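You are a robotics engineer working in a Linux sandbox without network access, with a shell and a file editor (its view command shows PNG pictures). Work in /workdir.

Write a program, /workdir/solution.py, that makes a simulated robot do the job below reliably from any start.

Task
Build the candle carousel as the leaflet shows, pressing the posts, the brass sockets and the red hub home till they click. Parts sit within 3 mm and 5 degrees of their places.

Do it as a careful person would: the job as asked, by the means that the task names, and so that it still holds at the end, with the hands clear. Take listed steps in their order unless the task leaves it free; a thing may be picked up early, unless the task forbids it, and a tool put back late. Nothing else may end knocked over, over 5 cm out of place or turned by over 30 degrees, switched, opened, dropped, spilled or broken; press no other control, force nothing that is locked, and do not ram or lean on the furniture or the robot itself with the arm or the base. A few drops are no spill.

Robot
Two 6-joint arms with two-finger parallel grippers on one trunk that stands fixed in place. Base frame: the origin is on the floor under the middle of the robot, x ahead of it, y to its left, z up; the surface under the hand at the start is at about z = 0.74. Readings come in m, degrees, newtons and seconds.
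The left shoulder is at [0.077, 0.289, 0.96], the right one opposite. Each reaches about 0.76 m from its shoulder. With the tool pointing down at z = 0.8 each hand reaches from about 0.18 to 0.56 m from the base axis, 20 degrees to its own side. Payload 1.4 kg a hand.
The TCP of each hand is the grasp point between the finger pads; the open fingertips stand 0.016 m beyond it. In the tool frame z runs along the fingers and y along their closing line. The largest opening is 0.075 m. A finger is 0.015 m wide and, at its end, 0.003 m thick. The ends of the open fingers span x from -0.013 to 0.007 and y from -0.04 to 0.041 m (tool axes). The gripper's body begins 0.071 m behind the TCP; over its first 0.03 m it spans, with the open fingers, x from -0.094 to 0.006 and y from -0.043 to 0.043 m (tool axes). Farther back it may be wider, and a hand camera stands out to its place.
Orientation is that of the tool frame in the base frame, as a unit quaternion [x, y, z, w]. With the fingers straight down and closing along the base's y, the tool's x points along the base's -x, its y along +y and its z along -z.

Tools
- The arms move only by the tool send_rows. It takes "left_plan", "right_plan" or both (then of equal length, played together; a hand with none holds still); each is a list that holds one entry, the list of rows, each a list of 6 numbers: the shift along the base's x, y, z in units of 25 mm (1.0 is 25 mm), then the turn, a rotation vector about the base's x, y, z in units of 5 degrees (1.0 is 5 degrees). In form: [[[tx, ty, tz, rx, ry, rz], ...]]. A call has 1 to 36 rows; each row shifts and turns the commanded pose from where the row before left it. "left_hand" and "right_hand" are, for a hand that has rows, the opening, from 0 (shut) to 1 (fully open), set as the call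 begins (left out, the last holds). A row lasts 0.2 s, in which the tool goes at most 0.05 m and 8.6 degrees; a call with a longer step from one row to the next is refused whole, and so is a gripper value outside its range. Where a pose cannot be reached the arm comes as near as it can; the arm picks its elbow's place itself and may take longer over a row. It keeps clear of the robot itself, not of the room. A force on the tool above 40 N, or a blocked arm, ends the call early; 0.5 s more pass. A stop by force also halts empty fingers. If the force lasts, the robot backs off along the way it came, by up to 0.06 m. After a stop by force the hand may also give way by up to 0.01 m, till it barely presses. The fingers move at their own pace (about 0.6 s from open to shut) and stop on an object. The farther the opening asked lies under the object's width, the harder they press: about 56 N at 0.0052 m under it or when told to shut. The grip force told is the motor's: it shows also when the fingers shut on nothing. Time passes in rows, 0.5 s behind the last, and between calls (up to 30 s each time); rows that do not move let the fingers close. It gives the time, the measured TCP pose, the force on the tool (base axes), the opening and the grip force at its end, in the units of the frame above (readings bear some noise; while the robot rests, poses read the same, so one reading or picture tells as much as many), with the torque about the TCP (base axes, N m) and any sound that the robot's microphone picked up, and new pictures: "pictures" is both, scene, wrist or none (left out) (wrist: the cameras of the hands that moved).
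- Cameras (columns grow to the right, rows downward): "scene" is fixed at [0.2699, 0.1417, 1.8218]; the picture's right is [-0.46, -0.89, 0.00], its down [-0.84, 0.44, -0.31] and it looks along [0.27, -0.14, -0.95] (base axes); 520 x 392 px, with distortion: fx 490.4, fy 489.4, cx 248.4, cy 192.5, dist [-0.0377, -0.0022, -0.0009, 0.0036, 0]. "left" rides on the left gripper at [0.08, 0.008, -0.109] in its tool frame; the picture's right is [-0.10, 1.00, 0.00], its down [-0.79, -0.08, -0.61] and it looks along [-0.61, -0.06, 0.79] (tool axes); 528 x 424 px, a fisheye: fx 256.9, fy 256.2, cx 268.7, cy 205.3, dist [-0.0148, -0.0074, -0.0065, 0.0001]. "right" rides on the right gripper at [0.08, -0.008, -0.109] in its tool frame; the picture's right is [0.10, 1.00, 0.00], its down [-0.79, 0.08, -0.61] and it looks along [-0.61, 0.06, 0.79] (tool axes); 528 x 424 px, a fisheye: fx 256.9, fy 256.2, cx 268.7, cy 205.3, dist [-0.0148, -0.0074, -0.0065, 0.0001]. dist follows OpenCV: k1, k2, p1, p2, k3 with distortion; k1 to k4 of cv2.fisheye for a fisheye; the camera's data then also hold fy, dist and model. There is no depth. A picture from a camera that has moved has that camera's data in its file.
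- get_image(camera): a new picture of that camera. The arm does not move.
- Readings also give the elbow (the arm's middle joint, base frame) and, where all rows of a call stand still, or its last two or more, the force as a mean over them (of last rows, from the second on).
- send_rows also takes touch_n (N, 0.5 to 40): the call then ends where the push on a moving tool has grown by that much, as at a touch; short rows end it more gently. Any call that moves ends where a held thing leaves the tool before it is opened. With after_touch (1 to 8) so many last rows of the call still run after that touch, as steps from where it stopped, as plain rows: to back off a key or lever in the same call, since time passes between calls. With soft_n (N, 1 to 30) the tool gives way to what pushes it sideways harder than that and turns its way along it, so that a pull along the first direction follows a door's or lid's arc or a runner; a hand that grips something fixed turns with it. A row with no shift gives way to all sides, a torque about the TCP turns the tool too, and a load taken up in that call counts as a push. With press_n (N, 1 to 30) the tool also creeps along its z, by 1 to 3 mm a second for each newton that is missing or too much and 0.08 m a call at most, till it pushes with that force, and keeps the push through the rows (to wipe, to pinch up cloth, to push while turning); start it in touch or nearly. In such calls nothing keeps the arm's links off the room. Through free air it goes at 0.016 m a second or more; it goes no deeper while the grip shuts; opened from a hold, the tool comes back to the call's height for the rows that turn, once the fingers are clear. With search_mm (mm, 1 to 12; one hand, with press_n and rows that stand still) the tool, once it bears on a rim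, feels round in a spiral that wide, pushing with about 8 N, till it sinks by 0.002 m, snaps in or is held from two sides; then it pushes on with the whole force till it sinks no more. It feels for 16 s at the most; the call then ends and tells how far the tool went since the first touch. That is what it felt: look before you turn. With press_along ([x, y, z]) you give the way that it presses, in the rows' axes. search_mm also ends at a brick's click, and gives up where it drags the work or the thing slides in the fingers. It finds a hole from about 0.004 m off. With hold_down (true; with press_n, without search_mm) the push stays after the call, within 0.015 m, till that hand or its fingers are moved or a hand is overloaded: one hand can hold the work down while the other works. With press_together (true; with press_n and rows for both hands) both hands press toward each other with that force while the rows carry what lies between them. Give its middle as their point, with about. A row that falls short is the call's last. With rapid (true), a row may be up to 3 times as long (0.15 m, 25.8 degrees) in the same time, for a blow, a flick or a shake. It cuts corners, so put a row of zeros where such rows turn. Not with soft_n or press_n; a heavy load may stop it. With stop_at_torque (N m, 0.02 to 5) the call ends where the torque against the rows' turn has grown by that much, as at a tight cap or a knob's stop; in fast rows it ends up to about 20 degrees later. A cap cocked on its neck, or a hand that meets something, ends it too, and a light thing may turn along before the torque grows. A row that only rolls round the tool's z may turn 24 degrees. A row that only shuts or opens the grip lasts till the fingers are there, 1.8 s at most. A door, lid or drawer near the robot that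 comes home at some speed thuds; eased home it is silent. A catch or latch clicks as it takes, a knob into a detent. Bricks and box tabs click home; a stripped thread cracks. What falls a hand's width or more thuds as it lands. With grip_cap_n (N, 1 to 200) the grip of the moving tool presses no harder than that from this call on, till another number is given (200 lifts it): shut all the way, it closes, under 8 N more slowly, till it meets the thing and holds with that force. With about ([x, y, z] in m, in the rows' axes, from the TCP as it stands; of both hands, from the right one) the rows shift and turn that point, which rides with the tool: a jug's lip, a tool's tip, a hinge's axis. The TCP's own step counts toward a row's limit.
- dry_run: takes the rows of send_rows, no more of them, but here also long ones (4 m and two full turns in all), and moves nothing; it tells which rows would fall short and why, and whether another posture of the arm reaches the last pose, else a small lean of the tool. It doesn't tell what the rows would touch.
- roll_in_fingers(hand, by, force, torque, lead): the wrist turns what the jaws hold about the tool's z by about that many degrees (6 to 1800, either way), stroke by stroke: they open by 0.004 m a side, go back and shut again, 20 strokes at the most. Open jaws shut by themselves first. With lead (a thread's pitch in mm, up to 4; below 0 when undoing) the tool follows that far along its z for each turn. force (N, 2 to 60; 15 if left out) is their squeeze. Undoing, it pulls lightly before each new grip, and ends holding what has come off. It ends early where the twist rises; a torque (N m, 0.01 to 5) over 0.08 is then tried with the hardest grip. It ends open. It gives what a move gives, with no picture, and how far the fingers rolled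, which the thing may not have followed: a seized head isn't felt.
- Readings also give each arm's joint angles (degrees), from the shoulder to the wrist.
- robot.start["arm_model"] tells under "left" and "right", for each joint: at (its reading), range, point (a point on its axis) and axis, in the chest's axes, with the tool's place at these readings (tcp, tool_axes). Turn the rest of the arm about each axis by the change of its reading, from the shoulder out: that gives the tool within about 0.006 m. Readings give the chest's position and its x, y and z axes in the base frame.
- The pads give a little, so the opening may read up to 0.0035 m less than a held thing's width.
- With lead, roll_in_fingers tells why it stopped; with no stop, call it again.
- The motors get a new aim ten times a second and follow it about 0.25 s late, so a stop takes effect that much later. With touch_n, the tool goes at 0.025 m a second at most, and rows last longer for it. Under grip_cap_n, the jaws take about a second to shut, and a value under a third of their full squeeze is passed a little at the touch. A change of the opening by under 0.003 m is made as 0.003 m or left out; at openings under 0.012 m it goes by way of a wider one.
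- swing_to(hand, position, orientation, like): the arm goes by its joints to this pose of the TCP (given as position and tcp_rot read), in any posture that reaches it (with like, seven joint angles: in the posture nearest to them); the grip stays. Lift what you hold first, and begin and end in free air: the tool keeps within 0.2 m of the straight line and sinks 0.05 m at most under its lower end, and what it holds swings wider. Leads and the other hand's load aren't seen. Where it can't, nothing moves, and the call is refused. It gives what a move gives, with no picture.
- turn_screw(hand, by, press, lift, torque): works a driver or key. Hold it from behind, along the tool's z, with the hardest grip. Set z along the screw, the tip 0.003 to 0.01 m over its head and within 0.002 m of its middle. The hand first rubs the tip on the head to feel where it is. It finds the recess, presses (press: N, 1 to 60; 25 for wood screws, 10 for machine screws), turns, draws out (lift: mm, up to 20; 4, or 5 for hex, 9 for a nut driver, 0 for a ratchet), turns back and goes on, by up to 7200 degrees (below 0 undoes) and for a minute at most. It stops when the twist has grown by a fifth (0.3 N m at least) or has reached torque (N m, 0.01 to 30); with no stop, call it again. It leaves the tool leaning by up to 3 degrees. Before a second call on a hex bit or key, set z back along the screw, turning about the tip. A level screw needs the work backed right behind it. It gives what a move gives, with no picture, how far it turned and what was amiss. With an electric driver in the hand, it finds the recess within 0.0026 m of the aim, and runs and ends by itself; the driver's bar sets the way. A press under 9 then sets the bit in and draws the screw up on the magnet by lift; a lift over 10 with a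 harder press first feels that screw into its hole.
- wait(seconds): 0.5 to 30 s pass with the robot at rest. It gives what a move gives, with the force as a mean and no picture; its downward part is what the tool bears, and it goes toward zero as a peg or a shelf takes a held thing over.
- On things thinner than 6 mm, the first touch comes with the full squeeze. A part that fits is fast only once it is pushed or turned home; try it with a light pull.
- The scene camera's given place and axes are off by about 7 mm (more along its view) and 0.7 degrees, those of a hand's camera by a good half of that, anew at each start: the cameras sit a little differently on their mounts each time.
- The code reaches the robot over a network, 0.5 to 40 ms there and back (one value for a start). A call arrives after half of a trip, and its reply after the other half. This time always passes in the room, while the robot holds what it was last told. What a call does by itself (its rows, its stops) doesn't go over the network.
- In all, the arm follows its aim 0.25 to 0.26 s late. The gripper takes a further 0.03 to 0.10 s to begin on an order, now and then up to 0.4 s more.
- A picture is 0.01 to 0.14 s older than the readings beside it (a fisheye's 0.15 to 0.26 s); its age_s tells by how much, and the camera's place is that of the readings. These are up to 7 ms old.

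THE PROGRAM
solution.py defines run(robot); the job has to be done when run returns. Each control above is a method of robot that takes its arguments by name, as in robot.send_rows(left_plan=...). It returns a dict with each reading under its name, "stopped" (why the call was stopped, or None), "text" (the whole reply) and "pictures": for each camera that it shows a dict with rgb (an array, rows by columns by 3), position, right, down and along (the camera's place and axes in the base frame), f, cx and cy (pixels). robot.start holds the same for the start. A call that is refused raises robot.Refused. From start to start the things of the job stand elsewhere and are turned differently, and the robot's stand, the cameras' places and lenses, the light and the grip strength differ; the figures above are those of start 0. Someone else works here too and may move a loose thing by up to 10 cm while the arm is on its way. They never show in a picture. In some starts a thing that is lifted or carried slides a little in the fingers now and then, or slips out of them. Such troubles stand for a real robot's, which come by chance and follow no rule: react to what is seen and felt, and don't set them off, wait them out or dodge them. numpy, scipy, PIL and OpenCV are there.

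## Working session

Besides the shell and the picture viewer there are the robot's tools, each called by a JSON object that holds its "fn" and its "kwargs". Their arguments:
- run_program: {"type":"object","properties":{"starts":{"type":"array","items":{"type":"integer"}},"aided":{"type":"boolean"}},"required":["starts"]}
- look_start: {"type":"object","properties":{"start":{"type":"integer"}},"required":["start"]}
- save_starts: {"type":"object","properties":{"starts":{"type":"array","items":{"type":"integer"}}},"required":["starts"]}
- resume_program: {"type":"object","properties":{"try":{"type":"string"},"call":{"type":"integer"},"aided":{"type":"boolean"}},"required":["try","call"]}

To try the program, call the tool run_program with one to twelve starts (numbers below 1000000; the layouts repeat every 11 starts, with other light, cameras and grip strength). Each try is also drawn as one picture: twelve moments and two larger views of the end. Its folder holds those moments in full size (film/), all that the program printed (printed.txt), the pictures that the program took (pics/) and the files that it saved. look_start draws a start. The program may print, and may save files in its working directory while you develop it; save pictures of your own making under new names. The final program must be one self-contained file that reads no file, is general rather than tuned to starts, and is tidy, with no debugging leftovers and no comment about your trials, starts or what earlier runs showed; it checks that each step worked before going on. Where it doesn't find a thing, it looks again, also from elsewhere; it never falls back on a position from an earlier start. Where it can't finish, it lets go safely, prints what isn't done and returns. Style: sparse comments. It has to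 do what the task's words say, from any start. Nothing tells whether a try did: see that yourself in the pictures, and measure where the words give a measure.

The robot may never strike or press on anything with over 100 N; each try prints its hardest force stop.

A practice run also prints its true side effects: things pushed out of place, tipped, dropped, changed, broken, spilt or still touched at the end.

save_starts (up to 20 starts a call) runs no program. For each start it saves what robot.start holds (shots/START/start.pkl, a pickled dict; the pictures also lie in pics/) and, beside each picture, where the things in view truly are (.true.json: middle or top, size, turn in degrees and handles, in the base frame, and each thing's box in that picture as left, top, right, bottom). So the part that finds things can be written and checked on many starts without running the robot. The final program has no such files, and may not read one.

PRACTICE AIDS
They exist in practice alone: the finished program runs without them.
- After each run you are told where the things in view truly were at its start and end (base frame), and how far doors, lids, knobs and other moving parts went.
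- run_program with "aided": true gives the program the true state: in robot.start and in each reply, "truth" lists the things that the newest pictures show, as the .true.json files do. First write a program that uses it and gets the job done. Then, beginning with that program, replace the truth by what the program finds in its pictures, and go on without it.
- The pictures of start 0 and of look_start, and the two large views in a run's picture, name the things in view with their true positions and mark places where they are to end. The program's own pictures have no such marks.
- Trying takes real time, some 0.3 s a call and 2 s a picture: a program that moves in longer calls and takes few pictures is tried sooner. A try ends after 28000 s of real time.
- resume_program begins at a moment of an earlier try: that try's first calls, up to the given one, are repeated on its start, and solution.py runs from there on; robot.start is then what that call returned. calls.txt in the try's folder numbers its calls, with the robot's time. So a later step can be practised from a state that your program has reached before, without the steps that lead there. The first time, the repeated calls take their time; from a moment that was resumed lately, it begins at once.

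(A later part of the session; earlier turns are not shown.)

```bash
cd /workdir; cat src/60_job.py
```

```text
# ---------------------------------------------------------------- the job

class Kind:
    """How a part is gripped and fitted; lengths in mm along the part's axis."""

    def __init__(self, side, width, grips, tip, gates, press=0, turns=None, lever=25):
        self.side, self.width, self.grips, self.tip = side, width * MM, grips, tip * MM
        self.gates, self.depth = np.array(gates) * MM, gates[0] * MM
        self.press, self.turns, self.lever = press, turns, lever * MM
        self.opening = min(self.width + 0.016, FULL_WIDTH)


KINDS = {
    'post': Kind('right', 15, [(0, 0, z, 0) for z in (75, 90)], -14, [14], press=34, lever=50),
    'turntable': Kind('left', 7, [(0, 0, z, 0) for z in (80, 95, 110)], 0, [24], lever=50),
    'tree': Kind('right', 23.8, [(0, 0, 13, 0)], -7, [7]),
    'bar': Kind('right', 26, [(0, y, 11.5, 90) for y in (-30, -15)], 0, [43.5, 17.5], turns=(0, 180), lever=78),
    'socket': Kind('right', 20.8, [(0, 0, 15, 0)], -10, [10], press=34),
    'candle': Kind('right', 14, [(0, 0, z, 0) for z in (40, 50)], 0, [14]),
    'hub': Kind('left', 58, [(0, 0, 13, 0)], 0, [16], press=34),
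    'vane': Kind('left', 10, [(x, 0, 12, 0) for x in (14, 8)], -17, [17], turns=(0,)),
}
PAD = np.array([0, 0, 7 * MM])
WORK_AREA = {'base': (0.3, 0.66, -0.22, 0.14), 'tray': (0.4, 0.7, -0.52, -0.18), 'rack': (0.18, 0.55, 0.08, 0.42),
             'turntable': (0.38, 0.72, 0.0, 0.36), 'hub': (0.36, 0.7, 0.12, 0.47), 'bar': (0.24, 0.56, -0.48, -0.1)}
SEARCH_TURNS = {'tray': np.arange(-42, 43, 3), 'rack': np.arange(-51, 52, 3), 'bar': np.arange(-90, 90, 5)}
HOLE_PERIOD = {'base': 360, 'turntable': 120, 'hub': 60}
SLIDE = np.array([1.5 * MM, 0.25 * MM, 1.5 * MM, 0.6 * DEG, 2 * DEG, 0.6 * DEG])
U = np.array([1e3, 1e3, 1e3, 57.3, 57.3, 57.3])


def note(*words):
    pass


class Job:
    def __init__(self, robot):
        self.robot, world, shapes = robot, World(), kit_shapes()
        self.world, self.shares = world, {}
        self.arms = {side: Arm(world, side, robot) for side in ('left', 'right')}
        self.arms['left'].other, self.arms['right'].other = self.arms['right'], self.arms['left']
        scene = Body(world, 'camera', (), None, camera_pose(robot.start['pictures']['scene']), spread(6, 10, 0.7, 0.7))
        self.cameras = {'scene': scene, **{side: arm.camera for side, arm in self.arms.items()}}
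        self.table = Body(world, 'table', (), None, pose((0.5, 0, TABLE)), spread(0, 1.5, 0.1, 0))
        self.fence = Body(world, 'fence', [box(None, (700, 900), (-700, 600), (740, 1020)),
                                           box(None, (400, 900), (-900, -545), (740, 835))])
        self.things = {kind: Body(world, kind, shapes[kind], self.table, sd=np.zeros(6)) for kind in WORK_AREA}
        for thing in self.things.values():
            thing.known = False
        self.base, self.turntable, self.hub = (self.things[k] for k in ('base', 'turntable', 'hub'))
        self.stock = {kind: [Body(world, kind, shapes[kind], self.things['tray'], place(*p), spread(0.4, 0.3, 0.7, 0))
                             for p in places] for kind, places in TRAY_PLACES.items()}
        self.stock['vane'] = [Body(world, 'vane', shapes['vane'], self.things['rack'], place(*p) @ pose(turn=(0, 2 * DEG, 0)),
                                   spread(0.4, 0.3, 0.7, 1)) for p in RACK_PLACES]

    # -------------------------------------------------------- looking

    def shot(self, name):
        return Shot(self.cameras[name], self.robot.get_image(camera=name)['pictures'][name])

    def fit(self, shot, bodies):
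        """Matches a group. Gives the share of its outlines that was found (None if out of view) and each body's."""
        saved, shares, quality = self.world.save(), {}, None
        while bodies:
            result = shot.match(bodies)
            note('fit', shot, bodies, result)
            shares.update({b: share for b, (share, count) in zip(bodies, result) if count > 10})
            total = sum(count for _, count in result)
            if quality is None and total > 20:
                quality = sum(share * count for share, count in result) / total - 0.05 * max(shot.surprise - 6, 0)
            bad = [b for b in bodies if shares.get(b, 1) < 0.35]
            if total > 20 and quality >= 0.35 and not bad:
                break
            self.world.restore(saved)
            if total <= 20 or quality < 0.35:
                break
            bodies = [b for b in bodies if b not in bad]
        return quality, shares

    def track(self, shot, thing):
        """Follows a thing, also if it has shifted. Gives the share of it that was seen, or None if it is out of view."""
        before = self.world.save()
        quality, shares = self.fit(shot, thing.group())
        if quality is not None and quality < 0.68:
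            first = self.world.save()
            self.world.restore(before)
            if thing.parent is self.table:
                thing.loosen(spread(7, 0, 0, 3))
                if self.turntable.parent is thing:
                    self.turntable.loosen(spread(0, 0, 0, 8))
            else:
                self.slide(thing, np.array([3, 1, 3, 1, 4, 1]))
            second, second_shares = self.fit(shot, thing.group())
            if second is not None and second > max(quality + 0.1, 0.45):
                note('shifted', thing.kind, quality, second)
                quality, shares = second, second_shares
            else:
                self.world.restore(first)
        if quality is not None and quality < 0.45 and thing.parent is self.table:
            x, y = thing.pose()[:2, 3]
            found = self.find(shot, thing, (x - 0.14, x + 0.14, y - 0.14, y + 0.14))
            if found:
                return found
        self.shares.update(shares)
        return quality

    def find(self, shot, thing, region):
        saved = self.world.save()
        for score, T in shot.candidates(thing, pose(UP * TABLE), region, SEARCH_TURNS.get(thing.kind, [0])):
            if score < 0.35:
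                break
            if thing.known and thing.kind in HOLE_PERIOD:
                T[:3, :3] = thing.pose()[:3, :3]
            thing.put(self.table, self.level(T), spread(6, 0.2, 0.1, 4))
            if thing.kind in HOLE_PERIOD:
                shot.match([thing])
                turn, dark, _ = shot.best_turn(thing, HOLE_PERIOD[thing.kind])
                T = thing.pose() @ place(yaw=turn)
                self.world.restore(saved)
                note('holes', thing.kind, turn, dark)
                if dark < 0.4:
                    continue
                thing.put(self.table, self.level(T), spread(6, 0.2, 0.1, 4))
            quality, shares = self.fit(shot, thing.group())
            note('find', thing.kind, score, T[:3, 3], quality, list(shares.values()))
            if (quality or 0) > 0.6 and shares.get(thing, 0) > 0.5 and min(shares.values()) > 0.2:
                self.shares.update(shares)
                return quality
            self.world.restore(saved)

    def level(self, T):
        """The pose on the table, in the table's frame, that lies under T."""
        T = inverse(self.table.pose()) @ T
        return pose((*T[:2, 3], 0), UP * heading(T[:3, 0]))

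    def root(self, body):
        while body.parent is not self.table and body.parent not in self.arms.values():
            body = body.parent
        return body

    def slide(self, part, scale=1.0):
        """Allows for a held part's having slid between the pads."""
        part.loosen(SLIDE * scale, inverse(part.local()) @ pose(PAD))

    def look(self, name, *wanted):
        """Takes a picture and matches the wanted bodies in it; `shares` then tells how well each was seen."""
        shot, self.shares = self.shot(name), {}
        for root in dict.fromkeys(self.root(b) for b in wanted):
            before = root.pose()
            quality = self.track(shot, root)
            if root.parent is self.table and quality is not None:
                if quality < 0.35 or norm(root.pose()[:3, 3] - before[:3, 3]) > 0.02:
                    raise Trouble(f'the {root.kind} is not where it was')
        return shot

    def survey(self):
        """Looks over the table from above until all that stands on it is known."""
        views = [('right', 0.33, -0.25, 10, 25), ('left', 0.33, 0.25, -10, 25), ('right', 0.43, -0.36, -10, 25),
                 ('left', 0.43, 0.27, 10, 25), ('right', 0.40, -0.13, 40, 15), ('left', 0.40, 0.14, -40, 15),
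                 ('right', 0.28, -0.36, -25, 5), ('left', 0.27, 0.32, 25, 5)]
        for i, (side, x, y, yaw, pitch) in enumerate(views):
            arm = self.arms[side]
            if i == 0:
                self.park(arm.other)
            arm.travel(arm.posture(shifted(tool_turn(yaw * DEG, pitch * DEG), (x, y, 0.96)))[0])
            shot, self.shares = self.shot(side), {}
            things = [t for t in self.things.values() if t.parent is self.table]
            for thing in sorted(things, key=lambda t: not t.known):
                if thing.known:
                    self.track(shot, thing)
                elif np.mean(WORK_AREA[thing.kind][2:]) * y > -0.02:
                    self.find(shot, thing, WORK_AREA[thing.kind])
            if i in (4, 5):
                self.park(arm)
            if i >= 5 and all(t.known for t in things):
                return
        raise Trouble('not found: ' + ', '.join(t.kind for t in self.things.values() if not t.known))

    def park(self, arm):
        way = 1 if arm.side == 'left' else -1
        q = arm.posture(shifted(tool_turn(way * 0.5, 0.1), (0.24, way * 0.43, 0.98)))[0]
        if np.abs(q - arm.true_joints()).max() > 0.1:
            arm.travel(q)

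    def watch(self, arm, marks, part, shifts):
        """Sets the idle arm's camera to see the marks across the working camera's line of sight.

        It keeps clear of the working hand at each of its coming shifts."""
        n, middle, worker = 2500, marks.mean(0), arm.other
        bearing = heading(middle - arm.chain.points[0])
        T = tool_turn(bearing + RANDOM.uniform(-1.3, 1.3, n), RANDOM.uniform(0.1, 1.35, n))
        ray = unit(np.c_[RANDOM.uniform(-0.55, 0.1, n), RANDOM.uniform(-0.9, 0.9, n), np.ones(n)])
        mount, away = arm.camera.local()[:3, 3], RANDOM.uniform(0.15, 0.34, n)
        T[:, :3, 3] = middle - (T[:, :3, :3] @ (mount + ray * away[:, None])[..., None])[..., 0]
        sight = (T[:, :3, :3] @ ray[..., None])[..., 0]
        across = norm(np.cross(sight, unit(middle - worker.camera.pose()[:3, 3])), axis=1)
        merit = across * ramp(-sight[:, 2], 0.05, 0.3) * ramp(-sight[:, 2], 0.95, 0.5) / (away + 0.1)
        seen = project(self.robot.start['pictures'][arm.side], apply(inverse(T @ arm.camera.local()), marks))
        merit *= seen[1].all(1) * ramp(norm(seen[0].mean(1) - [265, 190], axis=1), 330, 120) * ramp(seen[0][..., 1].min(1), 20, 70)
        order = np.argsort(-merit)[:1200]
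        q, room = arm.posture(T[order])
        order, q = order[room > 6 * DEG][:400], q[room > 6 * DEG][:400]
        here, now = worker.pose(), worker.q
        for shift in [np.zeros(3), *shifts]:
            worker.q = worker.chain.solve(shifted(here, shift), now)[0] - worker.error(now)
            free = arm.clearance(q, FULL_WIDTH, cap=0.03) > 0.028 if len(q) else []
            order, q = order[free], q[free]
        worker.q = now
        arm.known = part.known = False
        hidden = np.array([trace(self.world, worker.camera, apply(T[i], mount), marks)[0].mean() for i in order[:60]])
        arm.known = part.known = True
        merit = merit[order[:60]] * (1 - hidden) ** 2
        note('watch', merit.max() if len(merit) else None, len(q))
        for i in np.argsort(-merit)[:4]:
            try:
                arm.travel(q[i])
                return True
            except NoWay:
                pass
        return False

    # -------------------------------------------------------- planning

    def grips(self, kind):
        """Tool poses in the part's frame, and how much each is preferred."""
        best = 28 if KINDS[kind].press else 38
        options = [(place(*at) @ tool_turn(0.0, pitch * DEG) @ pose(-PAD), -0.06 * abs(pitch - best) - 0.5 * i)
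                   for i, at in enumerate(KINDS[kind].grips) for pitch in range(24, 62, 4)]
        return np.array([g for g, _ in options]), np.array([p for _, p in options]) * MM

    def rate(self, arm, part, at, grips, ignore, rise, turns=None):
        """For each grip, the best of the part's equal turns at a pose: its merit and the part's pose."""
        kind = KINDS[part.kind]
        bearing = heading(at[:3, 3] - arm.chain.points[0]) - heading(at[:3, 0])
        turns = np.array(turns or kind.turns or bearing / DEG + np.arange(-60, 61, 10))
        spots = np.array([at @ place(yaw=t) for t in turns])
        tools = spots[None] @ grips[:, None]
        q, room = arm.posture(tools.reshape(-1, 4, 4))
        high, high_room = arm.posture(shifted(tools.reshape(-1, 4, 4), UP * rise))
        room = np.minimum(room, high_room)
        if kind.press:
            room = np.minimum(room, 72 * DEG - q[:, 3])
        merit, k = np.full(len(q), -1.0), np.flatnonzero(room > 3 * DEG)
        if len(k):
            gaps = [arm.clearance(q[k] + (high[k] - q[k]) * t, kind.opening, [part, self.fence, *ignore], cap=0.016) for t in (0, 0.5, 1)]
            merit[k] = (np.min(gaps, 0) + 0.3 * np.mean(gaps, 0) - 0.01 * ramp(room[k], 20 * DEG, 3 * DEG)
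                        - 0.003 * np.abs(q[k, 4] - np.pi / 2))
        merit = merit.reshape(len(grips), -1)
        outer = [s.distance(apply(inverse(grips), np.vstack([p.balls[:, :3] for p in part.solids if p.hides]))).min(1)
                 for s in arm.solids]
        return np.minimum(merit.max(1), np.min(outer, 0) + 0.005), spots[merit.argmax(1)]

    def plan(self, arm, part, host, seat):
        """The grip, in the part's frame, that leaves most room both where the part is and where it goes."""
        kind = KINDS[part.kind]
        grips, liking = self.grips(part.kind)
        taking, spots = self.rate(arm, part, part.pose(), grips, [], 0.03)
        fitting, _ = self.rate(arm, part, host.pose() @ seat, grips, [], kind.depth + 0.015)
        i = (np.minimum(taking, fitting) + 0.2 * (taking + fitting) + liking).argmax()
        note('plan', part.kind, i, taking[i] * 1000, fitting[i] * 1000)
        if min(taking[i], fitting[i]) < -4 * MM:
            raise Trouble(f'there is no room to fit the {part.kind}')
        return inverse(part.pose()) @ spots[i] @ grips[i]

    def aim(self, arm, part, host, seat):
        """The seat, turned to suit the grip that the hand has."""
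        grip = inverse(part.local())
        along = heading(grip[:3, 2]) / DEG if KINDS[part.kind].turns is None else 0
        merit, spots = self.rate(arm, part, host.pose() @ seat, (place(yaw=-along) @ grip)[None], [], KINDS[part.kind].depth + 0.015)
        note('aim', merit * 1000)
        if merit[0] < -5 * MM:
            raise Trouble(f'the {part.kind} cannot be fitted from this grip')
        return inverse(host.pose()) @ spots[0] @ place(yaw=-along)

    # -------------------------------------------------------- handling

    def approach(self, arm, T):
        q, room = arm.posture(T)
        if room < 0:
            raise Trouble(f'the {arm.side} arm cannot reach that far')
        arm.travel(q)

    def grasp(self, arm, part, grip):
        kind, home = KINDS[part.kind], self.root(part)
        arm.set_width(kind.opening)
        self.approach(arm, shifted(part.pose() @ grip, UP * 0.035 - 0.02 * (part.pose() @ grip)[:3, 2]))
        self.look(arm.side, part)
        arm.line(shifted(part.pose() @ grip, UP * 0.022))
        self.look(arm.side, part)
        arm.settle(shifted(part.pose() @ grip, UP * 0.02), PAD, 2 * MM)
        arm.line(shifted(part.pose() @ grip, UP * 0.002), 0.03)
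        self.look(arm.side, part)
        arm.settle(part.pose() @ grip, PAD, 0.8 * MM)
        note('grip miss', arm.miss(part.pose() @ grip, PAD) * U)
        held = inverse(arm.pose()) @ part.pose()
        arm.set_width(0)
        note('width', arm.width, arm.reply[arm.side + '_grasp_force'])
        if abs(arm.width - kind.width) > 4 * MM:
            raise Trouble(f'the {part.kind} was not gripped')
        # The pads centre the part and square it to themselves.
        spot = apply(grip, PAD)
        across = held[1, :3] * [1, 1, 0] if kind.turns is None else grip[:3, 1]
        square = pose(turn=np.cross(held[:3, :3] @ unit(across), [0, 1, 0])) @ held
        part.put(arm, shifted(square, apply(held, spot) * [1, 0, 1] - apply(square, spot)), spread(0, 0, 0, 3 * (part.kind in HOLE_PERIOD)))
        self.slide(part)
        if home is not part:
            home.loosen(spread(2, 0, 0, 1))

    def lift(self, arm, part):
        arm.line(shifted(arm.pose(), UP * 0.032), 0.03, free=False)
        self.look(arm.side, part)
        note('in hand', self.world.x[part.k] * U, self.shares.get(part))

    def jostle(self, host, amount=1.0):
        """Allows for the carousel's having been touched."""
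        self.base.loosen(spread(1, 0, 0, 0.5) * amount)
        if host.rides_on(self.turntable):
            self.turntable.loosen(spread(0.2, 0, 0.4, 3) * amount)

    def insert(self, arm, part, host, seat):
        kind = KINDS[part.kind]

        def goal(height):
            return shifted(host.pose() @ seat, UP * height) @ inverse(part.local())

        def tip():
            return apply(part.local(), UP * kind.tip)

        def miss(height):
            return arm.miss(goal(height), tip())

        def look():
            self.look(arm.side, host, part)
            if watched:
                self.look(arm.other.side, host, part)

        def enter(gate, bias):
            for height in (5, 2.5, 2.2, 2.2):
                arm.settle(shifted(goal(gate + height * MM), bias), tip(), (0.4 if height < 5 else 1) * MM, kind.lever)
                look()
                note('hover', miss(gate) * U)
                if height < 5 and norm(miss(gate)[:2] + bias[:2]) < 0.5 * MM:
                    break
            weights, stuck = np.array([1, 1, 0.7, 0.03, 0.03, kind.lever]), 0
            while stuck < 3 and miss(gate)[2] < 2.5 * MM:
                before = miss(gate)
                step = np.r_[0.7 * (before[:2] + bias[:2]), -1.2 * MM, 0.4 * before[3:]]
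                arm.nudge(arm.correction(step, tip(), weights), learn=False)
                stuck += miss(gate)[2] - before[2] < 0.4 * MM
                note('peck', miss(gate) * U)
            self.jostle(host)
            return stuck < 3

        self.approach(arm, goal(kind.depth + 0.02))
        self.slide(part, 0.5)
        self.look(arm.side, host, part)
        arm.line(goal(kind.depth + 0.012))
        mouth = apply(host.pose() @ seat, UP * (kind.tip + kind.depth))
        marks = mouth + np.array([(0, 0, 2), (0, 0, 6), (12, 0, 8), (-12, 0, 8), (0, 12, 8), (0, -12, 8)]) * MM
        watched = self.watch(arm.other, marks, part, [-UP * (kind.depth + 0.012), UP * 0.02])
        look()
        for gate in kind.gates:
            for attempt in range(8):
                if enter(gate, 0.7 * MM * (attempt > 1) * np.array([np.cos(2.4 * attempt), np.sin(2.4 * attempt), 0])):
                    break
                look()
                note('stuck', miss(gate) * U)
                arm.line(goal(gate + 4 * MM), 0.02, free=False)
            else:
                raise Trouble(f'the {part.kind} does not go in')
            self.slide(part, 0.3)
            look()
            note('entered', miss(gate) * U, self.world.x[part.k] * U)
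        arm.line(goal(-1 * MM), 0.015, free=False)
        note('down', miss(0) * U)
        if kind.press:
            any(arm.push(tip(), force) for force in (10, 16, 21, 26, 31, 35))
        elif miss(0)[2] < -1 * MM:
            arm.push(tip(), 7)
        self.jostle(host, 1.5)
        self.slide(part, 0.7)
        look()
        note('seated', miss(0) * U, self.world.x[part.k] * U, arm.clicked)
        arm.set_width(kind.opening)
        part.put(host, seat, spread(0.5, 3, 2, 0 if part.kind not in HOLE_PERIOD and not kind.turns else 4))
        self.jostle(host)
        arm.line(shifted(arm.pose(), UP * 0.032), 0.04)
        look()
        note('placed', part.kind, self.world.x[part.k] * U, self.shares.get(part), part.pose()[:3, 3] * 1000)
        self.park(arm.other)

    def fit_part(self, part, host, seat):
        arm = self.arms[KINDS[part.kind].side]
        self.park(arm.other)
        self.grasp(arm, part, self.plan(arm, part, host, seat))
        self.lift(arm, part)
        self.insert(arm, part, host, self.aim(arm, part, host, seat))

    def spin(self, arm, host, turn, ideal):
        """Turns the turntable by up to `turn`, with the open fingers either side of a tree or a vane."""
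        rotor, handles = self.turntable, [b for b in host.group() if b.parent is host and b.kind in ('tree', 'vane')]
        if not handles:
            return False
        kind, opening = KINDS[handles[0].kind], KINDS[handles[0].kind].width + (0.011 if host is rotor else 0.018)
        spots = np.array([apply(h.pose() @ place(*kind.grips[0]), UP * 3 * MM) for h in handles]) - host.pose()[:3, 3]
        lag = np.sign(turn) * 0.4 * (opening - kind.width) / norm(spots[0, :2])
        angles = np.linspace(0, turn + lag, int(abs(turn + lag) / (6 * DEG)) + 2)
        which, pitch, share = (a.ravel() for a in np.meshgrid(range(len(handles)), np.arange(40, 62, 5) * DEG, (0.3, 0.5, 0.7)))

        def tools(angle, k):
            spot = apply(pose(turn=UP * angle), spots[which[k]])
            yaw = ideal + np.pi * (host is rotor) + share[k] * (wrap(heading(spots[which[k]].T) - ideal) + angle)
            return shifted(tool_turn(yaw, pitch[k]), host.pose()[:3, 3] + spot) @ pose(-PAD)

        alive, least, nominal, reached = np.arange(len(which)), np.ones(len(which)), rotor.nominal, 0
        for angle in angles:
            rotor.nominal = nominal @ pose(turn=UP * angle)
            q, room = arm.posture(np.concatenate([tools(angle, alive), shifted(tools(angle, alive), UP * 0.025)]))
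            gaps = np.where(room > 4 * DEG, arm.clearance(q, opening, [self.fence], cap=0.01), -1).reshape(2, -1).min(0)
            if gaps.max() < 2 * MM:
                break
            least[alive] = np.minimum(least[alive], gaps)
            alive, reached = alive[gaps >= 2 * MM], angle
        rotor.nominal = nominal
        note('spin', turn / DEG, reached / DEG, lag / DEG, least[alive].max() * 1000)
        if abs(reached) < abs(lag) + 8 * DEG:
            return False
        k = alive[[(least[alive] + 0.002 * share[alive]).argmax()]]
        arm.set_width(opening)
        self.approach(arm, shifted(tools(0, k)[0], UP * 0.025))
        self.look(arm.side, host)
        spots = np.array([apply(h.pose() @ place(*kind.grips[0]), UP * 3 * MM) for h in handles]) - host.pose()[:3, 3]
        arm.settle(shifted(tools(0, k)[0], UP * 0.02), PAD, 1.5 * MM)
        arm.line(tools(0, k)[0], 0.03)
        arm.glide(np.concatenate([tools(reached * t, k) for t in eased(abs(reached) / (25 * DEG))]))
        arm.line(tools(reached - lag, k)[0], 0.02)
        rotor.put(rotor.parent, rotor.local() @ pose(turn=UP * (reached - lag)), spread(0.3, 0.3, 0.5, 7))
        self.jostle(host)
        arm.line(shifted(arm.pose(), UP * 0.028), 0.04)
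        self.look(arm.side, host)
        note('spun', self.world.x[rotor.k] * U)
        return True

    def present(self, arm, host, holes):
        """Turns one of the empty holes to where the arm reaches it well, and gives its seat."""
        middle = host.pose()[:3, 3]
        if host is self.turntable:
            ideal, slack = heading(self.base.pose()[:3, 0]) + 175 * DEG, 35 * DEG
        else:
            ideal, slack = heading(middle - arm.chain.points[0]) - 8 * DEG, 15 * DEG
        seats = [place(*h) for h in holes]
        seats = [s for s in seats if all(norm(b.local()[:3, 3] - s[:3, 3]) > 8 * MM for b in host.group() if b.parent is host)]
        for attempt in range(4):
            turns = np.array([wrap(ideal - heading(host.pose()[:3, :3] @ (s[:3, 3] * [1, 1, 0]))) for s in seats])
            i = (np.abs(turns) - 0.3 * turns * (np.abs(turns) > 60 * DEG - 20 * DEG * (host is self.hub))).argmin()
            note('present', turns / DEG)
            if abs(turns[i]) < slack or attempt == 3 or not self.spin(arm, host, turns[i], ideal):
                return seats[i]

    def build(self):
        left, right = self.arms['left'], self.arms['right']
        self.survey()
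        for part, hole in zip(self.stock['post'][::-1], POST_HOLES):
            self.fit_part(part, self.base, place(*hole))
        self.fit_part(self.turntable, self.base, place(z=26))
        self.park(left)
        for part in self.stock['tree']:
            self.fit_part(part, self.turntable, self.present(right, self.turntable, TREE_HOLES))
        self.fit_part(self.things['bar'], self.base, place(z=152))
        for part, hole in zip(self.stock['socket'], SOCKET_HOLES):
            self.fit_part(part, self.base, place(*hole))
        for part, socket in zip(self.stock['candle'], self.stock['socket']):
            self.fit_part(part, socket, place(z=3.5))
        self.fit_part(self.hub, self.turntable, place(z=153.5))
        for part in self.stock['vane']:
            self.fit_part(part, self.hub, self.present(left, self.hub, VANE_HOLES))
        self.park(left)


def run(robot):
    Job(robot).build()
```

```bash
cd /workdir/dev; cat wrap.py rp.py v1.py v2.py n.sh geo.py t4.py lib.py vw.py mk.sh; ls ../runs; ls ../runs/015_start0 | head -20
```

```text
# ---- development wrapper
import pickle as _pk, time as _tm, os as _os, traceback as _tb
_KEYS = ('stopped', 'text', 'taken', 'truth', 'pictures', 'clock')
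class _Rec:
    def __init__(s, robot):
        s.r = robot; s.start = robot.start; s.Refused = robot.Refused; s.log = [('start', {}, robot.start)]; s.n = 0
    def __getattr__(s, name):
        def f(**k):
            r = getattr(s.r, name)(**k); s.n += 1
            s.log.append((name, k, {a: ({c: {x: y for x, y in p.items() if x != 'rgb' or KEEP} for c, p in b.items()} if a == 'pictures' else b) for a, b in r.items()}))
            if r.get('stopped') or any(k not in _KEYS and not k.startswith(('left', 'right', 'chest')) for k in r): note('REPLY', r.get('stopped'), {k: v for k, v in r.items() if k not in _KEYS and not k.startswith(('left', 'right', 'chest'))})
            return r
        return f
KEEP = False
_LOG = []; _SNAP = []
def _f(v):
    if isinstance(v, (float, np.floating)): return '%.3g' % v
    if isinstance(v, (list, tuple)): return '[' + ' '.join(_f(a) for a in v) + ']'
    if isinstance(v, np.ndarray): return '[' + ' '.join('%.1f' % a if abs(v).max() > 1.5 else '%.2f' % a for a in v.ravel()) + ']'
    return str(v)
def note(*w):
    if w[0] == 'fit':
        _, shot, bodies, res = w
        if sum(c for s, c in res) < 1: return
        cam = shot.camera.parent.side if shot.camera.parent else 'scene'
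        w = ['  fit', cam, ' '.join('%s:%.2f/%d' % (b.kind[:4], s, c) for b, (s, c) in zip(bodies, res) if c > 0), 's%.1f' % getattr(shot, 'surprise', 0)]
        if hasattr(shot, 'last'):
            o, wt, seen, fit = shot.last; _SNAP.append((REC.n, cam, w[2], (o['uv'] + o['normal'] * fit[:, None]).astype('f4'), wt.astype('f2'), o['plain']))
    _LOG.append('%d %s' % (REC.n, ' '.join(_f(a) for a in w)))
_match = Shot.match
def _m(s, bodies):
    W = s.world
    _STATE.append((REC.n, W.bodies.index(s.camera), [W.bodies.index(b) for b in bodies], W.x.copy(), W.P.astype('f4') if not _STATE or _STATE[-1][0] != REC.n else None,
                   [(None if b.parent is None else W.bodies.index(b.parent), b.nominal, b.known) for b in W.bodies], [(b.q, b.play, b.width) for b in W.bodies if b.kind == 'hand'], s.camera.balance))
    return _match(s, bodies)
Shot.match = _m; _STATE = []; FULL = False
_run = run
def run(robot):
    global REC
    REC = _Rec(robot); np.set_printoptions(precision=2, suppress=True, linewidth=190)
    try: _run(REC)
    except Exception: print(_tb.format_exc()[-1500:])
    finally:
        _pk.dump(REC.log, open('log.pkl', 'wb')); _pk.dump(_SNAP, open('snap.pkl', 'wb')); _pk.dump(_STATE, open('state.pkl', 'wb'))
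        open('notes.txt', 'w').write('\n'.join(_LOG) + '\n'); print('cpu %.0f' % _tm.process_time())
from lib import *
class Replay:
    def __init__(s,run):
        run=sorted(glob.glob(f'/workdir/runs/{run}*'))[0].split('/')[-1]
        s.run=run; s.L=load(run); s.S=pickle.load(open(f'/workdir/runs/{run}/state.pkl','rb')); s.snap=pickle.load(open(f'/workdir/runs/{run}/snap.pkl','rb'))
        fs=[f for f in sorted(glob.glob(f'/workdir/runs/{run}/pics/*.png'),key=lambda f:int(f.split('/')[-1].split('_')[0])) if not f.split('/')[-1].startswith('000')]
        s.files={}
        for i,(n,k,r) in enumerate(s.L[1:],1):
            for c in r.get('pictures',{}):
                f=next(f for f in fs if f.endswith(c+'.png')); fs.remove(f); s.files[i]=(c,f)
        class R: start=s.L[0][2]
        s.job=Job(R)
    def rgb(s,call): return np.array(Image.open(s.files[call][1]).convert('RGB'))
    def state(s,call,after=False):
        st=next((t for t in s.S if t[0]>call),s.S[-1]) if after else next(t for t in s.S if t[0]>=call)
        n,cam,bodies,x,P,B,H,bal=st; W=s.job.world
        if after: H=next(t for t in s.S if t[0]>=call)[6]
        W.x=x.copy(); W.P=None if P is None else P.astype(float)
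        for b,(p,nom,kn) in zip(W.bodies,B): b.parent=None if p is None else W.bodies[p]; b.nominal=nom; b.known=kn
        for h,(q,play,w) in zip([b for b in W.bodies if b.kind=='hand'],H): h.q,h.play,h.width=q,play,w
        return [W.bodies[i] for i in bodies]
    def shot(s,call):
        c,f=s.files[call]; p=dict(s.L[call][2]['pictures'][c],rgb=s.rgb(call)); cam=s.job.cameras[c]
        st=next((t for t in s.S if s.job.world.bodies[t[1]] is cam),None)
        if st: cam.balance=st[7]
        return Shot(cam,p)
    def fitted(s,call,scale=1,last=True):
        im=cv2.resize(s.rgb(call),None,fx=scale,fy=scale,interpolation=cv2.INTER_CUBIC)
        for n,cam,label,uv,wt,plain in s.snap:
            if n==call:
                for u,a,pl in zip(uv,wt,plain):
                    cv2.circle(im,tuple(int(v) for v in np.round((u+0.5)*scale-0.5)),1 if scale>2 else 0,(0,255,255) if a>0.5 else (0,0,255) if pl else (255,0,255),-1)
        return im
from rp import *
r=Replay(sys.argv[1]); calls=[int(c) for c in sys.argv[2].split(',')]; sc=float(sys.argv[3]) if len(sys.argv)>3 else 1.5
sheet([r.fitted(c,sc) for c in calls],cols=int(sys.argv[4]) if len(sys.argv)>4 else 2,flip=True,labels=calls)
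from rp import *
def zoom(r,call,point=None,half=30,scale=6,wire=True,gamma=0.8):
    r.state(call,after=True); sh=r.shot(call); J=r.job
    held=[b for b in J.world.bodies if b.parent in J.arms.values() and b.kind in KINDS]
    p=point if point is not None else apply(held[0].pose(),UP*KINDS[held[0].kind].tip*0.3)
    if callable(p): p=p(J)
    uv=np.round(sh.project(p[None])[0][0]).astype(int)
    rgb=np.pad(r.rgb(call),((half,half),(half,half),(0,0))); uv=np.clip(uv,0,[527,423])
    im=rgb[uv[1]:uv[1]+2*half,uv[0]:uv[0]+2*half]
    im=cv2.resize(((im/255.)**gamma*255).astype(np.uint8),None,fx=scale,fy=scale,interpolation=cv2.INTER_CUBIC)
    o=sh.outline([b for b in J.world.bodies if b.solids and b.present() and b.kind not in('hand','finger','fence')],2.0)
    if o is not None and wire:
        off,m=sh.edges(o); w=(m*np.exp(-0.5*(off/0.9)**2)).sum(0)
        for u,a,pl in zip(o['uv'],w,o['plain']):
            cv2.circle(im,tuple(int(v) for v in np.round((u-uv+half+0.5)*scale-0.5)),1,(0,255,255) if a>0.08 else (0,0,255) if pl else (255,0,255),-1)
    return im
if __name__=='__main__':
    r=Replay(sys.argv[1]); calls=[int(c) for c in sys.argv[2].split(',')]; half=int(sys.argv[3]) if len(sys.argv)>3 else 30
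    sheet([zoom(r,c,half=half,scale=180/half) for c in calls],cols=4,flip=True,labels=calls)
# n.sh run [from] [to]: compact notes
f=$(ls -d /workdir/runs/$1* | head -1)/notes.txt
awk -v a=${2:-0} -v b=${3:-99999} '$1>=a && $1<=b' $f | grep -v -E "  fit|route|REPLY None|holes" 
from lib import *
from scipy.spatial import cKDTree
def vane(p):
    c,s=np.cos(p['pitch']*DEG),np.sin(p['pitch']*DEG)
    blade=[(p[f'x{i}'],side*p[f'w{i}']*c-t*s,p['zc']+side*p[f'w{i}']*s+t*c) for i in range(4) for side in(-1,1) for t in(-p['t'],p['t'])]
    return [box('wood',(p['s0'],p['s1']),(-p['sw'],p['sw']),(0,p['sh'])),Block('wood',blade),box('wood',(-4,4),(-4,4),(-20,0))]
prof=lambda p,n,k='':[(p[f'r{k}{i}'],p[f'z{k}{i}']) for i in range(n)]
def pd(l,k=''): return {f'{a}{k}{i}':v for i,rz in enumerate(l) for a,v in zip('rz',rz)}
G=dict(
 base=(lambda p:[Lathe('wood',[(112,0),(112,p['h'])]),Lathe('brass',[(p['cr'],p['h']),(p['cr'],p['cz'])]),Lathe(None,[(2.5,26),(2.5,50)]),*[Hole((0,s*p['py'],p['h'],0),p['pr']) for s in(1,-1)],Hole(polar(p['s0'],0,p['h']),p['sr']),*[Hole(polar(p['s1'],s*p['sa'],p['h']),p['sr']) for s in(1,-1)]],dict(h=22,cr=9,cz=26,py=78,pr=4.7,s0=90,s1=90,sa=125,sr=4)),
 tray=(lambda p:[box('wood',(-p['x0'],p['x1']),(-p['y0'],p['y1']),(0,p['h']),p['c'])],dict(x0=45,x1=45,y0=145,y1=145,h=20,c=4)),
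 rack=(lambda p:[box('wood',(-p['x0'],p['x1']),(-p['y0'],p['y0']),(0,p['h']),p['c'])],dict(x0=46,x1=9,y0=136,h=26,c=4)),
 post=(lambda p:[Lathe('wood',[(4,-12),(4,0)]),Lathe('wood',[(p['r0'],0),(p['r0'],p['z0']),(p['r1'],p['z1']),(p['r2'],p['z2']),(p['r3'],p['z3']),(p['r3'],p['z4']),(p['r5'],p['z5']),(p['r5'],p['z6'])]),Lathe('wood',[(p['r7'],p['z6']),(p['r7'],p['z7']),(p['r8'],148)])],dict(r0=9.5,z0=10,r1=7.5,z1=14,r2=9.3,z2=21,r3=7.5,z3=28,z4=118,r5=8.7,z5=122,z6=131,r7=4,z7=145,r8=2.5)),
 turntable=(lambda p:[Lathe('white',[(p['r'],0),(p['r'],p['h'])]),Lathe('wood',[(p['br'],p['h']),(p['br'],p['bz']),(p['cr'],p['cz'])]),Lathe('wood',[(p['sr'],p['cz']),(p['sr'],p['sz']),(p['tr'],170)]),*[Hole(polar(p['hd'],a,p['h']),p['hr']) for a in(0,120,240)]],dict(r=52,h=8,br=10,bz=29,cr=7,cz=33,sr=3.5,sz=167,tr=2,hd=36,hr=4)),
 tree=(lambda p:[Lathe('green',[(3.5,-5.5),(3.5,0)]),Lathe('green',[(6,0),(6,p['z0']),(p['r0'],p['z0']),(p['r0'],p['z1']),(p['r2'],p['z2']),(p['r3'],p['z3']),(p['r3'],p['z4']),(p['r5'],p['z5']),(p['r6'],p['z6']),(p['r6'],p['z7']),(p['r8'],56)])],dict(z0=3,r0=11.7,z1=13,r2=8,z2=20,r3=9.3,z3=22,z4=29,r5=6,z5=35,r6=6.8,z6=37,z7=42,r8=0.5)),
 bar=(lambda p:[box('red',(-p['w'],p['w']),(-95,95),(0,p['h']),p['c']),Hole((0,0,p['h'],0),p['cr']),*[Hole((0,s*p['y'],p['h'],0),p['hr']) for s in(1,-1)]],dict(w=13,h=12,c=4,y=78,hr=5,cr=5)),
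 socket=(lambda p:[Lathe('brass',[(3.5,-10),(3.5,0)]),Lathe('brass',[(p['fr'],0),(p['fr'],p['fz']),(p['r'],p['fz2']),(p['r'],p['z'])])],dict(fr=14,fz=2,fz2=3,r=10.3,z=18)),
 candle=(lambda p:[Lathe('red',[(p['r'],0),(p['r'],p['z']),(p['tr'],p['tz'])]),Lathe(None,[(0.7,67),(0.7,72)])],dict(r=7,z=60,tr=1.5,tz=67)),
 hub=(lambda p:[Lathe('red',[(p['r'],0),(p['r'],p['h'])]),*[Hole(polar(p['hd'],a,p['h']),p['hr'],4) for a in range(0,360,60)]],dict(r=28,h=24,hd=18.5,hr=4.5)),
 vane=(vane,dict(pitch=35,zc=8,t=1.5,x0=36,w0=10,x1=86,w1=20,x2=96,w2=16,x3=101,w3=7,s0=-5,s1=41,sw=5,sh=13)))
class Geo:
    def __init__(s,w,vals=None,sd=0.8):
        s.w=w; s.p={k:dict(v[1],**(vals or {}).get(k,{})) for k,v in G.items()}; s.k={k:w.add(np.full(len(p),sd)) for k,p in s.p.items()}; s.sh={}; s.tree={}; s.D={}
        for k,p in s.p.items():
            S=s.sh[k]=G[k][0](p); per=[G[k][0](dict(p,**{n:p[n]+0.01})) for n in p]; P=[];D=[]
            for i,so in enumerate(S):
                d=[]
                for Q in per:
                    E=np.vstack([Q[i].a,Q[i].b]); t=cKDTree(E); d.append([(E[t.query(e)[1]]-e)/0.01 for e in(so.a,so.b)])
                d=np.clip(np.array(d),-0.003,0.003)
                for f in np.linspace(0,1,41 if isinstance(so,Block) else 9): P.append(so.a+(so.b-so.a)*f); D.append((d[:,0]+(d[:,1]-d[:,0])*f).transpose(1,2,0))
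            s.tree[k]=cKDTree(np.vstack(P)); s.D[k]=np.vstack(D)
    def values(s): return {k:{n:float(v+d) for (n,v),d in zip(p.items(),s.w.x[s.k[k]])} for k,p in s.p.items()}
    def report(s,ks=None):
        for k,p in s.values().items():
            if ks is None or k in ks: print(k,' '.join('%s=%.1f'%(n,v)+('?' if sd>0.45 else '') for (n,v),sd in zip(p.items(),np.sqrt(np.diag(s.w.P))[s.k[k]])))
class GShot(Shot):
    geo=None
    def outline(s,bodies,spacing=3.0):
        o=super().outline(bodies,spacing)
        if o is None: return o
        for i,b in enumerate(bodies):
            m=o['owner']==i
            if not m.any() or b.kind not in G: continue
            T=b.pose(); D=T[:3,:3]@s.geo.D[b.kind][s.geo.tree[b.kind].query(apply(inverse(T),o['points'][m]))[1]]
            rate=np.stack([s.project(o['points'][m]+d)[0]-o['uv'][m] for d in np.eye(3)*1e-5],-1)/1e-5
            Jg=rate@D; k=s.geo.k[b.kind]; o['J'][np.ix_(np.flatnonzero(m),[0,1],k)]=Jg; o['uv'][m]+=Jg@s.world.x[k]
        return o
from geo import *
import t1
from t1 import locate
L=load("006_start28"); S=L[0][2]; vals=None; Hand.SCATTER=Hand.SCATTER*float(sys.argv[1])
for rep in range(3):
    w=World(); g=GShot.geo=Geo(w,vals); SH=g.sh; H={h:Hand(w,h,S) for h in ('left','right')}
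    table=Body(w,'table',(),None,pose((0.5,0,TABLE)),spread(0,2,0.2,0)); B={}
    def tp(r,n,dy=0): t=truth(r,n)[0]; return place(t['centre'][0]*1000,t['centre'][1]*1000,740,t['yaw']+90+dy)
    mid=lambda n:np.mean([t['centre'] for t in truth(S,n)],0)*1000
    init=dict(base=tp(S,'base'),turntable=tp(S,'turntable',60),bar=tp(S,'bar'),hub=place(514,368,740,1),tray=place(*truth(S,'candle')[0]['centre'][:2]*np.array([1000,1000]),740,7.6)@place(-26,0),rack=place(*mid('vane')[:2],740,6.4)@place(-48))
    for k,T in init.items(): B[k]=Body(w,k,SH[k],table,inverse(table.pose())@T,spread(5 if k=='hub' else 1 if k in('rack','tray') else 0.3,0.02,0.01,3 if k=='hub' else 0.4))
    rows={}
    for k,v in TRAY_PLACES.items():
        rows[k]=Body(w,'row',(),B['tray'],np.eye(4),np.array([1e-3,0.5e-3,0.01e-3 if k!='candle' else 0.3e-3,0,0,0]))
        for p in v: Body(w,k,SH[k],rows[k],place(*p),spread(0.05,0.01,0.1,0))
    rows['vane']=Body(w,'row',(),B['rack'],place(0,0,26.5)@pose(turn=(0,2*DEG,0)),np.array([0,0,0.5e-3,0,0.01,0]))
    for p in RACK_PLACES: Body(w,'vane',SH['vane'],rows['vane'],place(p[0],p[1]),spread(0.05,0.02,0.2,0.2))
    for i,(n,kw,r) in enumerate(L):
        if 'left_position' in r:
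            for h in H.values(): h.read(r)
        if i==25: B['base'].known=False
        if i==27: B['base'].put(table,inverse(table.pose())@tp(L[39][2],'base'),spread(0.3,0.02,0.01,0.4))
        for c,p in r.get('pictures',{}).items():
            if c=='scene' or i in (3,4,5,6,28,29,30,31): continue
            shot=GShot(H[c].camera,p)
            for k in sorted(B,key=lambda k:norm(B[k].pose()[:3,3]-H[c].pose()[:3,3])):
                if not B[k].known or norm(B[k].pose()[:3,3]-H[c].pose()[:3,3])>0.4: continue
                sv=w.save(); res=np.array(shot.match(B[k].group())); n=res[:,1].sum(); q=res[:,0]@res[:,1]/(n+1e-9)
                if n<25 or q<0.4: w.restore(sv)
    vals=g.values()
g.report()
for k,b in rows.items(): print(k,b.local()[:3,3]*1000,turn_between(np.eye(4),b.local())/DEG)
for h in H.values(): print(h.side,w.x[h.offsets]/DEG,(w.x[h.sags]+h.SAG)/DEG,w.x[h.camera.k]*[1e3,1e3,1e3,57,57,57])
print([ (k,w.x[b.k][:3]*1000) for k,b in B.items()])
print(w.x[table.k]*[1e3,1e3,1e3,57,57,57])
import glob, pickle, sys, os
sys.path.insert(0,'/workdir/dev')
from vw import *
for f in sorted(glob.glob('/workdir/src/[0-9]*.py')): exec(compile(open(f).read(),f,'exec'))
np.set_printoptions(precision=2,suppress=True,linewidth=190)
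def overlay(shot,bodies,scale=2,rgb=None,wire=False):
    im=cv2.resize(shot.lens['rgb'],None,fx=scale,fy=scale,interpolation=cv2.INTER_CUBIC) if rgb is None else rgb
    P=lambda u:tuple(int(v) for v in np.round((np.array(u)+0.5)*scale-0.5))
    if wire:
        for b in bodies:
            for s in b.solids:
                k=s.outline(apply(inverse(b.pose()),shot.camera.pose()[:3,3]))
                for a,c in zip(s.a[k],s.b[k]):
                    uv,ok=shot.project(apply(b.pose(),np.linspace(a,c,8)))
                    for i in range(7):
                        if ok[i] and ok[i+1]: cv2.line(im,P(uv[i]),P(uv[i+1]),(0,255,255),1)
        return im
    o=shot.outline(bodies)
    if o is None: return im
    off,m=shot.edges(o); w=(m*np.exp(-0.5*(off/0.9)**2)).sum(0)
    for u,a,pl in zip(o['uv'],w,o['plain']):
        cv2.circle(im,P(u),1 if scale>2 else 0,(0,255,255) if a>0.1 else (0,0,255) if pl else (255,0,255),-1)
    return im
def truth(r,name): return [t for t in r.get('truth',[]) if name in t['name']]
import pickle, numpy as np, cv2
from PIL import Image
def load(run): return pickle.load(open(f'/workdir/runs/{run}/log.pkl','rb'))
def pics(L, cam=None):
    return [(i,c,p) for i,(n,k,r) in enumerate(L) for c,p in r.get('pictures',{}).items() if cam in (None,c)]
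def sheet(ims, name='a', cols=3, scale=1, labels=None, flip=False):
    ims=[np.ascontiguousarray(i[::-1,::-1] if flip else i) for i in ims]
    ims=[cv2.resize(i,None,fx=scale,fy=scale,interpolation=cv2.INTER_CUBIC if scale>=1 else cv2.INTER_AREA) for i in ims]
    h=max(i.shape[0] for i in ims); w=max(i.shape[1] for i in ims); cols=min(cols,len(ims))
    W=np.zeros((h*((len(ims)+cols-1)//cols),w*cols,3),np.uint8)
    for j,i in enumerate(ims):
        if i.ndim==2: i=np.dstack([i]*3)
        i=np.ascontiguousarray(i.astype(np.uint8))
        if labels is not None: cv2.putText(i,str(labels[j]),(3,14),0,0.5,(255,255,0),1)
        W[h*(j//cols):h*(j//cols)+i.shape[0],w*(j%cols):w*(j%cols)+i.shape[1]]=i
    Image.fromarray(W).save(f'/workdir/view/{name}.png')
cd /workdir; cat src/[1-9]*.py $@ dev/wrap.py > solution.py; python3 -c "import solution"
002_start6
003_start0
004_start0
004_start13
006_start28
007_start0
008_start0
009_start0
009_start13
010_start13
011_start0
012_start0
013_start0
014_start0
015_start0
calls.txt
film
film.png
log.pkl
notes.txt
pics
printed.txt
snap.pkl
solution.py
state.pkl
```

```bash
cd /workdir/dev; sh n.sh 015 250 400 | head -150
```

```text
255 hover [-0.2 -0.3 -2.1 -0.0 -0.2 -0.1]
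256 peck [-0.08 1.00 -0.76 0.14 -0.25 0.04]
257 peck [-0.27 0.32 0.20 -0.03 -0.24 -0.06]
258 peck [0.5 -0.1 2.0 -0.1 -0.3 -0.0]
259 peck [1.0 -0.5 4.5 -0.3 -0.5 -0.0]
261 entered [0.3 -1.1 4.8 -0.4 -0.6 -0.1] [0.30 -0.47 0.23 -0.13 -0.11 -0.40]
262 down [0.56 -0.40 0.42 0.14 0.03 -0.04]
264 seated [0.00 -0.43 -0.49 0.18 0.09 -0.31] [0.31 -0.63 0.15 -0.08 -0.02 -0.37] False
269 placed turntable [0.20 0.29 0.42 0.02 0.20 0.40] 0.8 [490.1 -49.4 765.5]
272 present [147.1 27.1 -92.9]
272 plan tree 6 4.01 2.99
287 grip miss [-0.08 0.38 -0.19 -0.44 0.19 0.01]
289 width 0.0224 55.7
291 in hand [-1.07 -0.33 0.38 -1.11 1.31 -0.00] 0.588
291 aim [2.4]
296 watch 2.51 74
304 hover [0.2 0.3 -4.1 0.5 -1.2 0.1]
318 hover [0.5 -1.3 -2.6 -0.2 -1.4 0.0]
325 hover [0.2 -0.5 -2.0 -0.1 -1.1 0.3]
326 peck [-0.23 -0.29 -0.26 -0.11 -1.05 0.35]
327 peck [-0.84 -0.80 -0.10 -0.22 -0.93 0.35]
328 peck [-0.89 -0.77 -0.11 -0.22 -0.93 0.36]
329 peck [-0.94 -0.79 -0.12 -0.22 -0.92 0.36]
331 stuck [-1.0 -0.5 -1.3 -1.2 -2.5 0.3]
336 hover [0.6 0.0 -2.9 0.3 0.3 -0.2]
342 hover [0.1 -0.3 -2.6 0.5 0.4 -0.1]
343 peck [0.42 -0.02 -1.49 0.64 0.30 -0.14]
344 peck [0.17 -0.19 -0.61 0.62 0.32 -0.13]
345 peck [-0.42 -0.61 -0.81 0.47 0.47 -0.11]
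346 peck [-0.47 -0.56 -0.80 0.47 0.47 -0.10]
347 peck [-0.50 -0.56 -0.80 0.46 0.48 -0.10]
349 stuck [-0.32 -0.94 -1.31 -0.23 -0.32 -0.33]
355 hover [0.3 0.8 -3.4 0.3 0.4 0.3]
359 hover [-0.0 0.6 -2.6 0.5 0.7 0.5]
360 peck [-0.44 0.37 -0.85 0.41 0.74 0.51]
361 peck [-0.53 0.29 -0.77 0.40 0.75 0.51]
362 peck [-0.86 0.40 -0.75 0.39 0.77 0.55]
363 peck [-1.00 0.33 -0.83 0.39 0.79 0.56]
365 stuck [0.2 1.4 -1.4 -0.3 0.1 -1.7]
369 hover [-1.2 -0.4 -4.6 0.4 0.4 0.8]
383 hover [-0.1 -1.7 -2.8 0.1 0.1 0.3]
393 hover [-0.1 -1.1 -2.3 0.3 0.3 0.3]
400 hover [-0.1 -0.6 -1.6 0.5 0.4 0.5]
```

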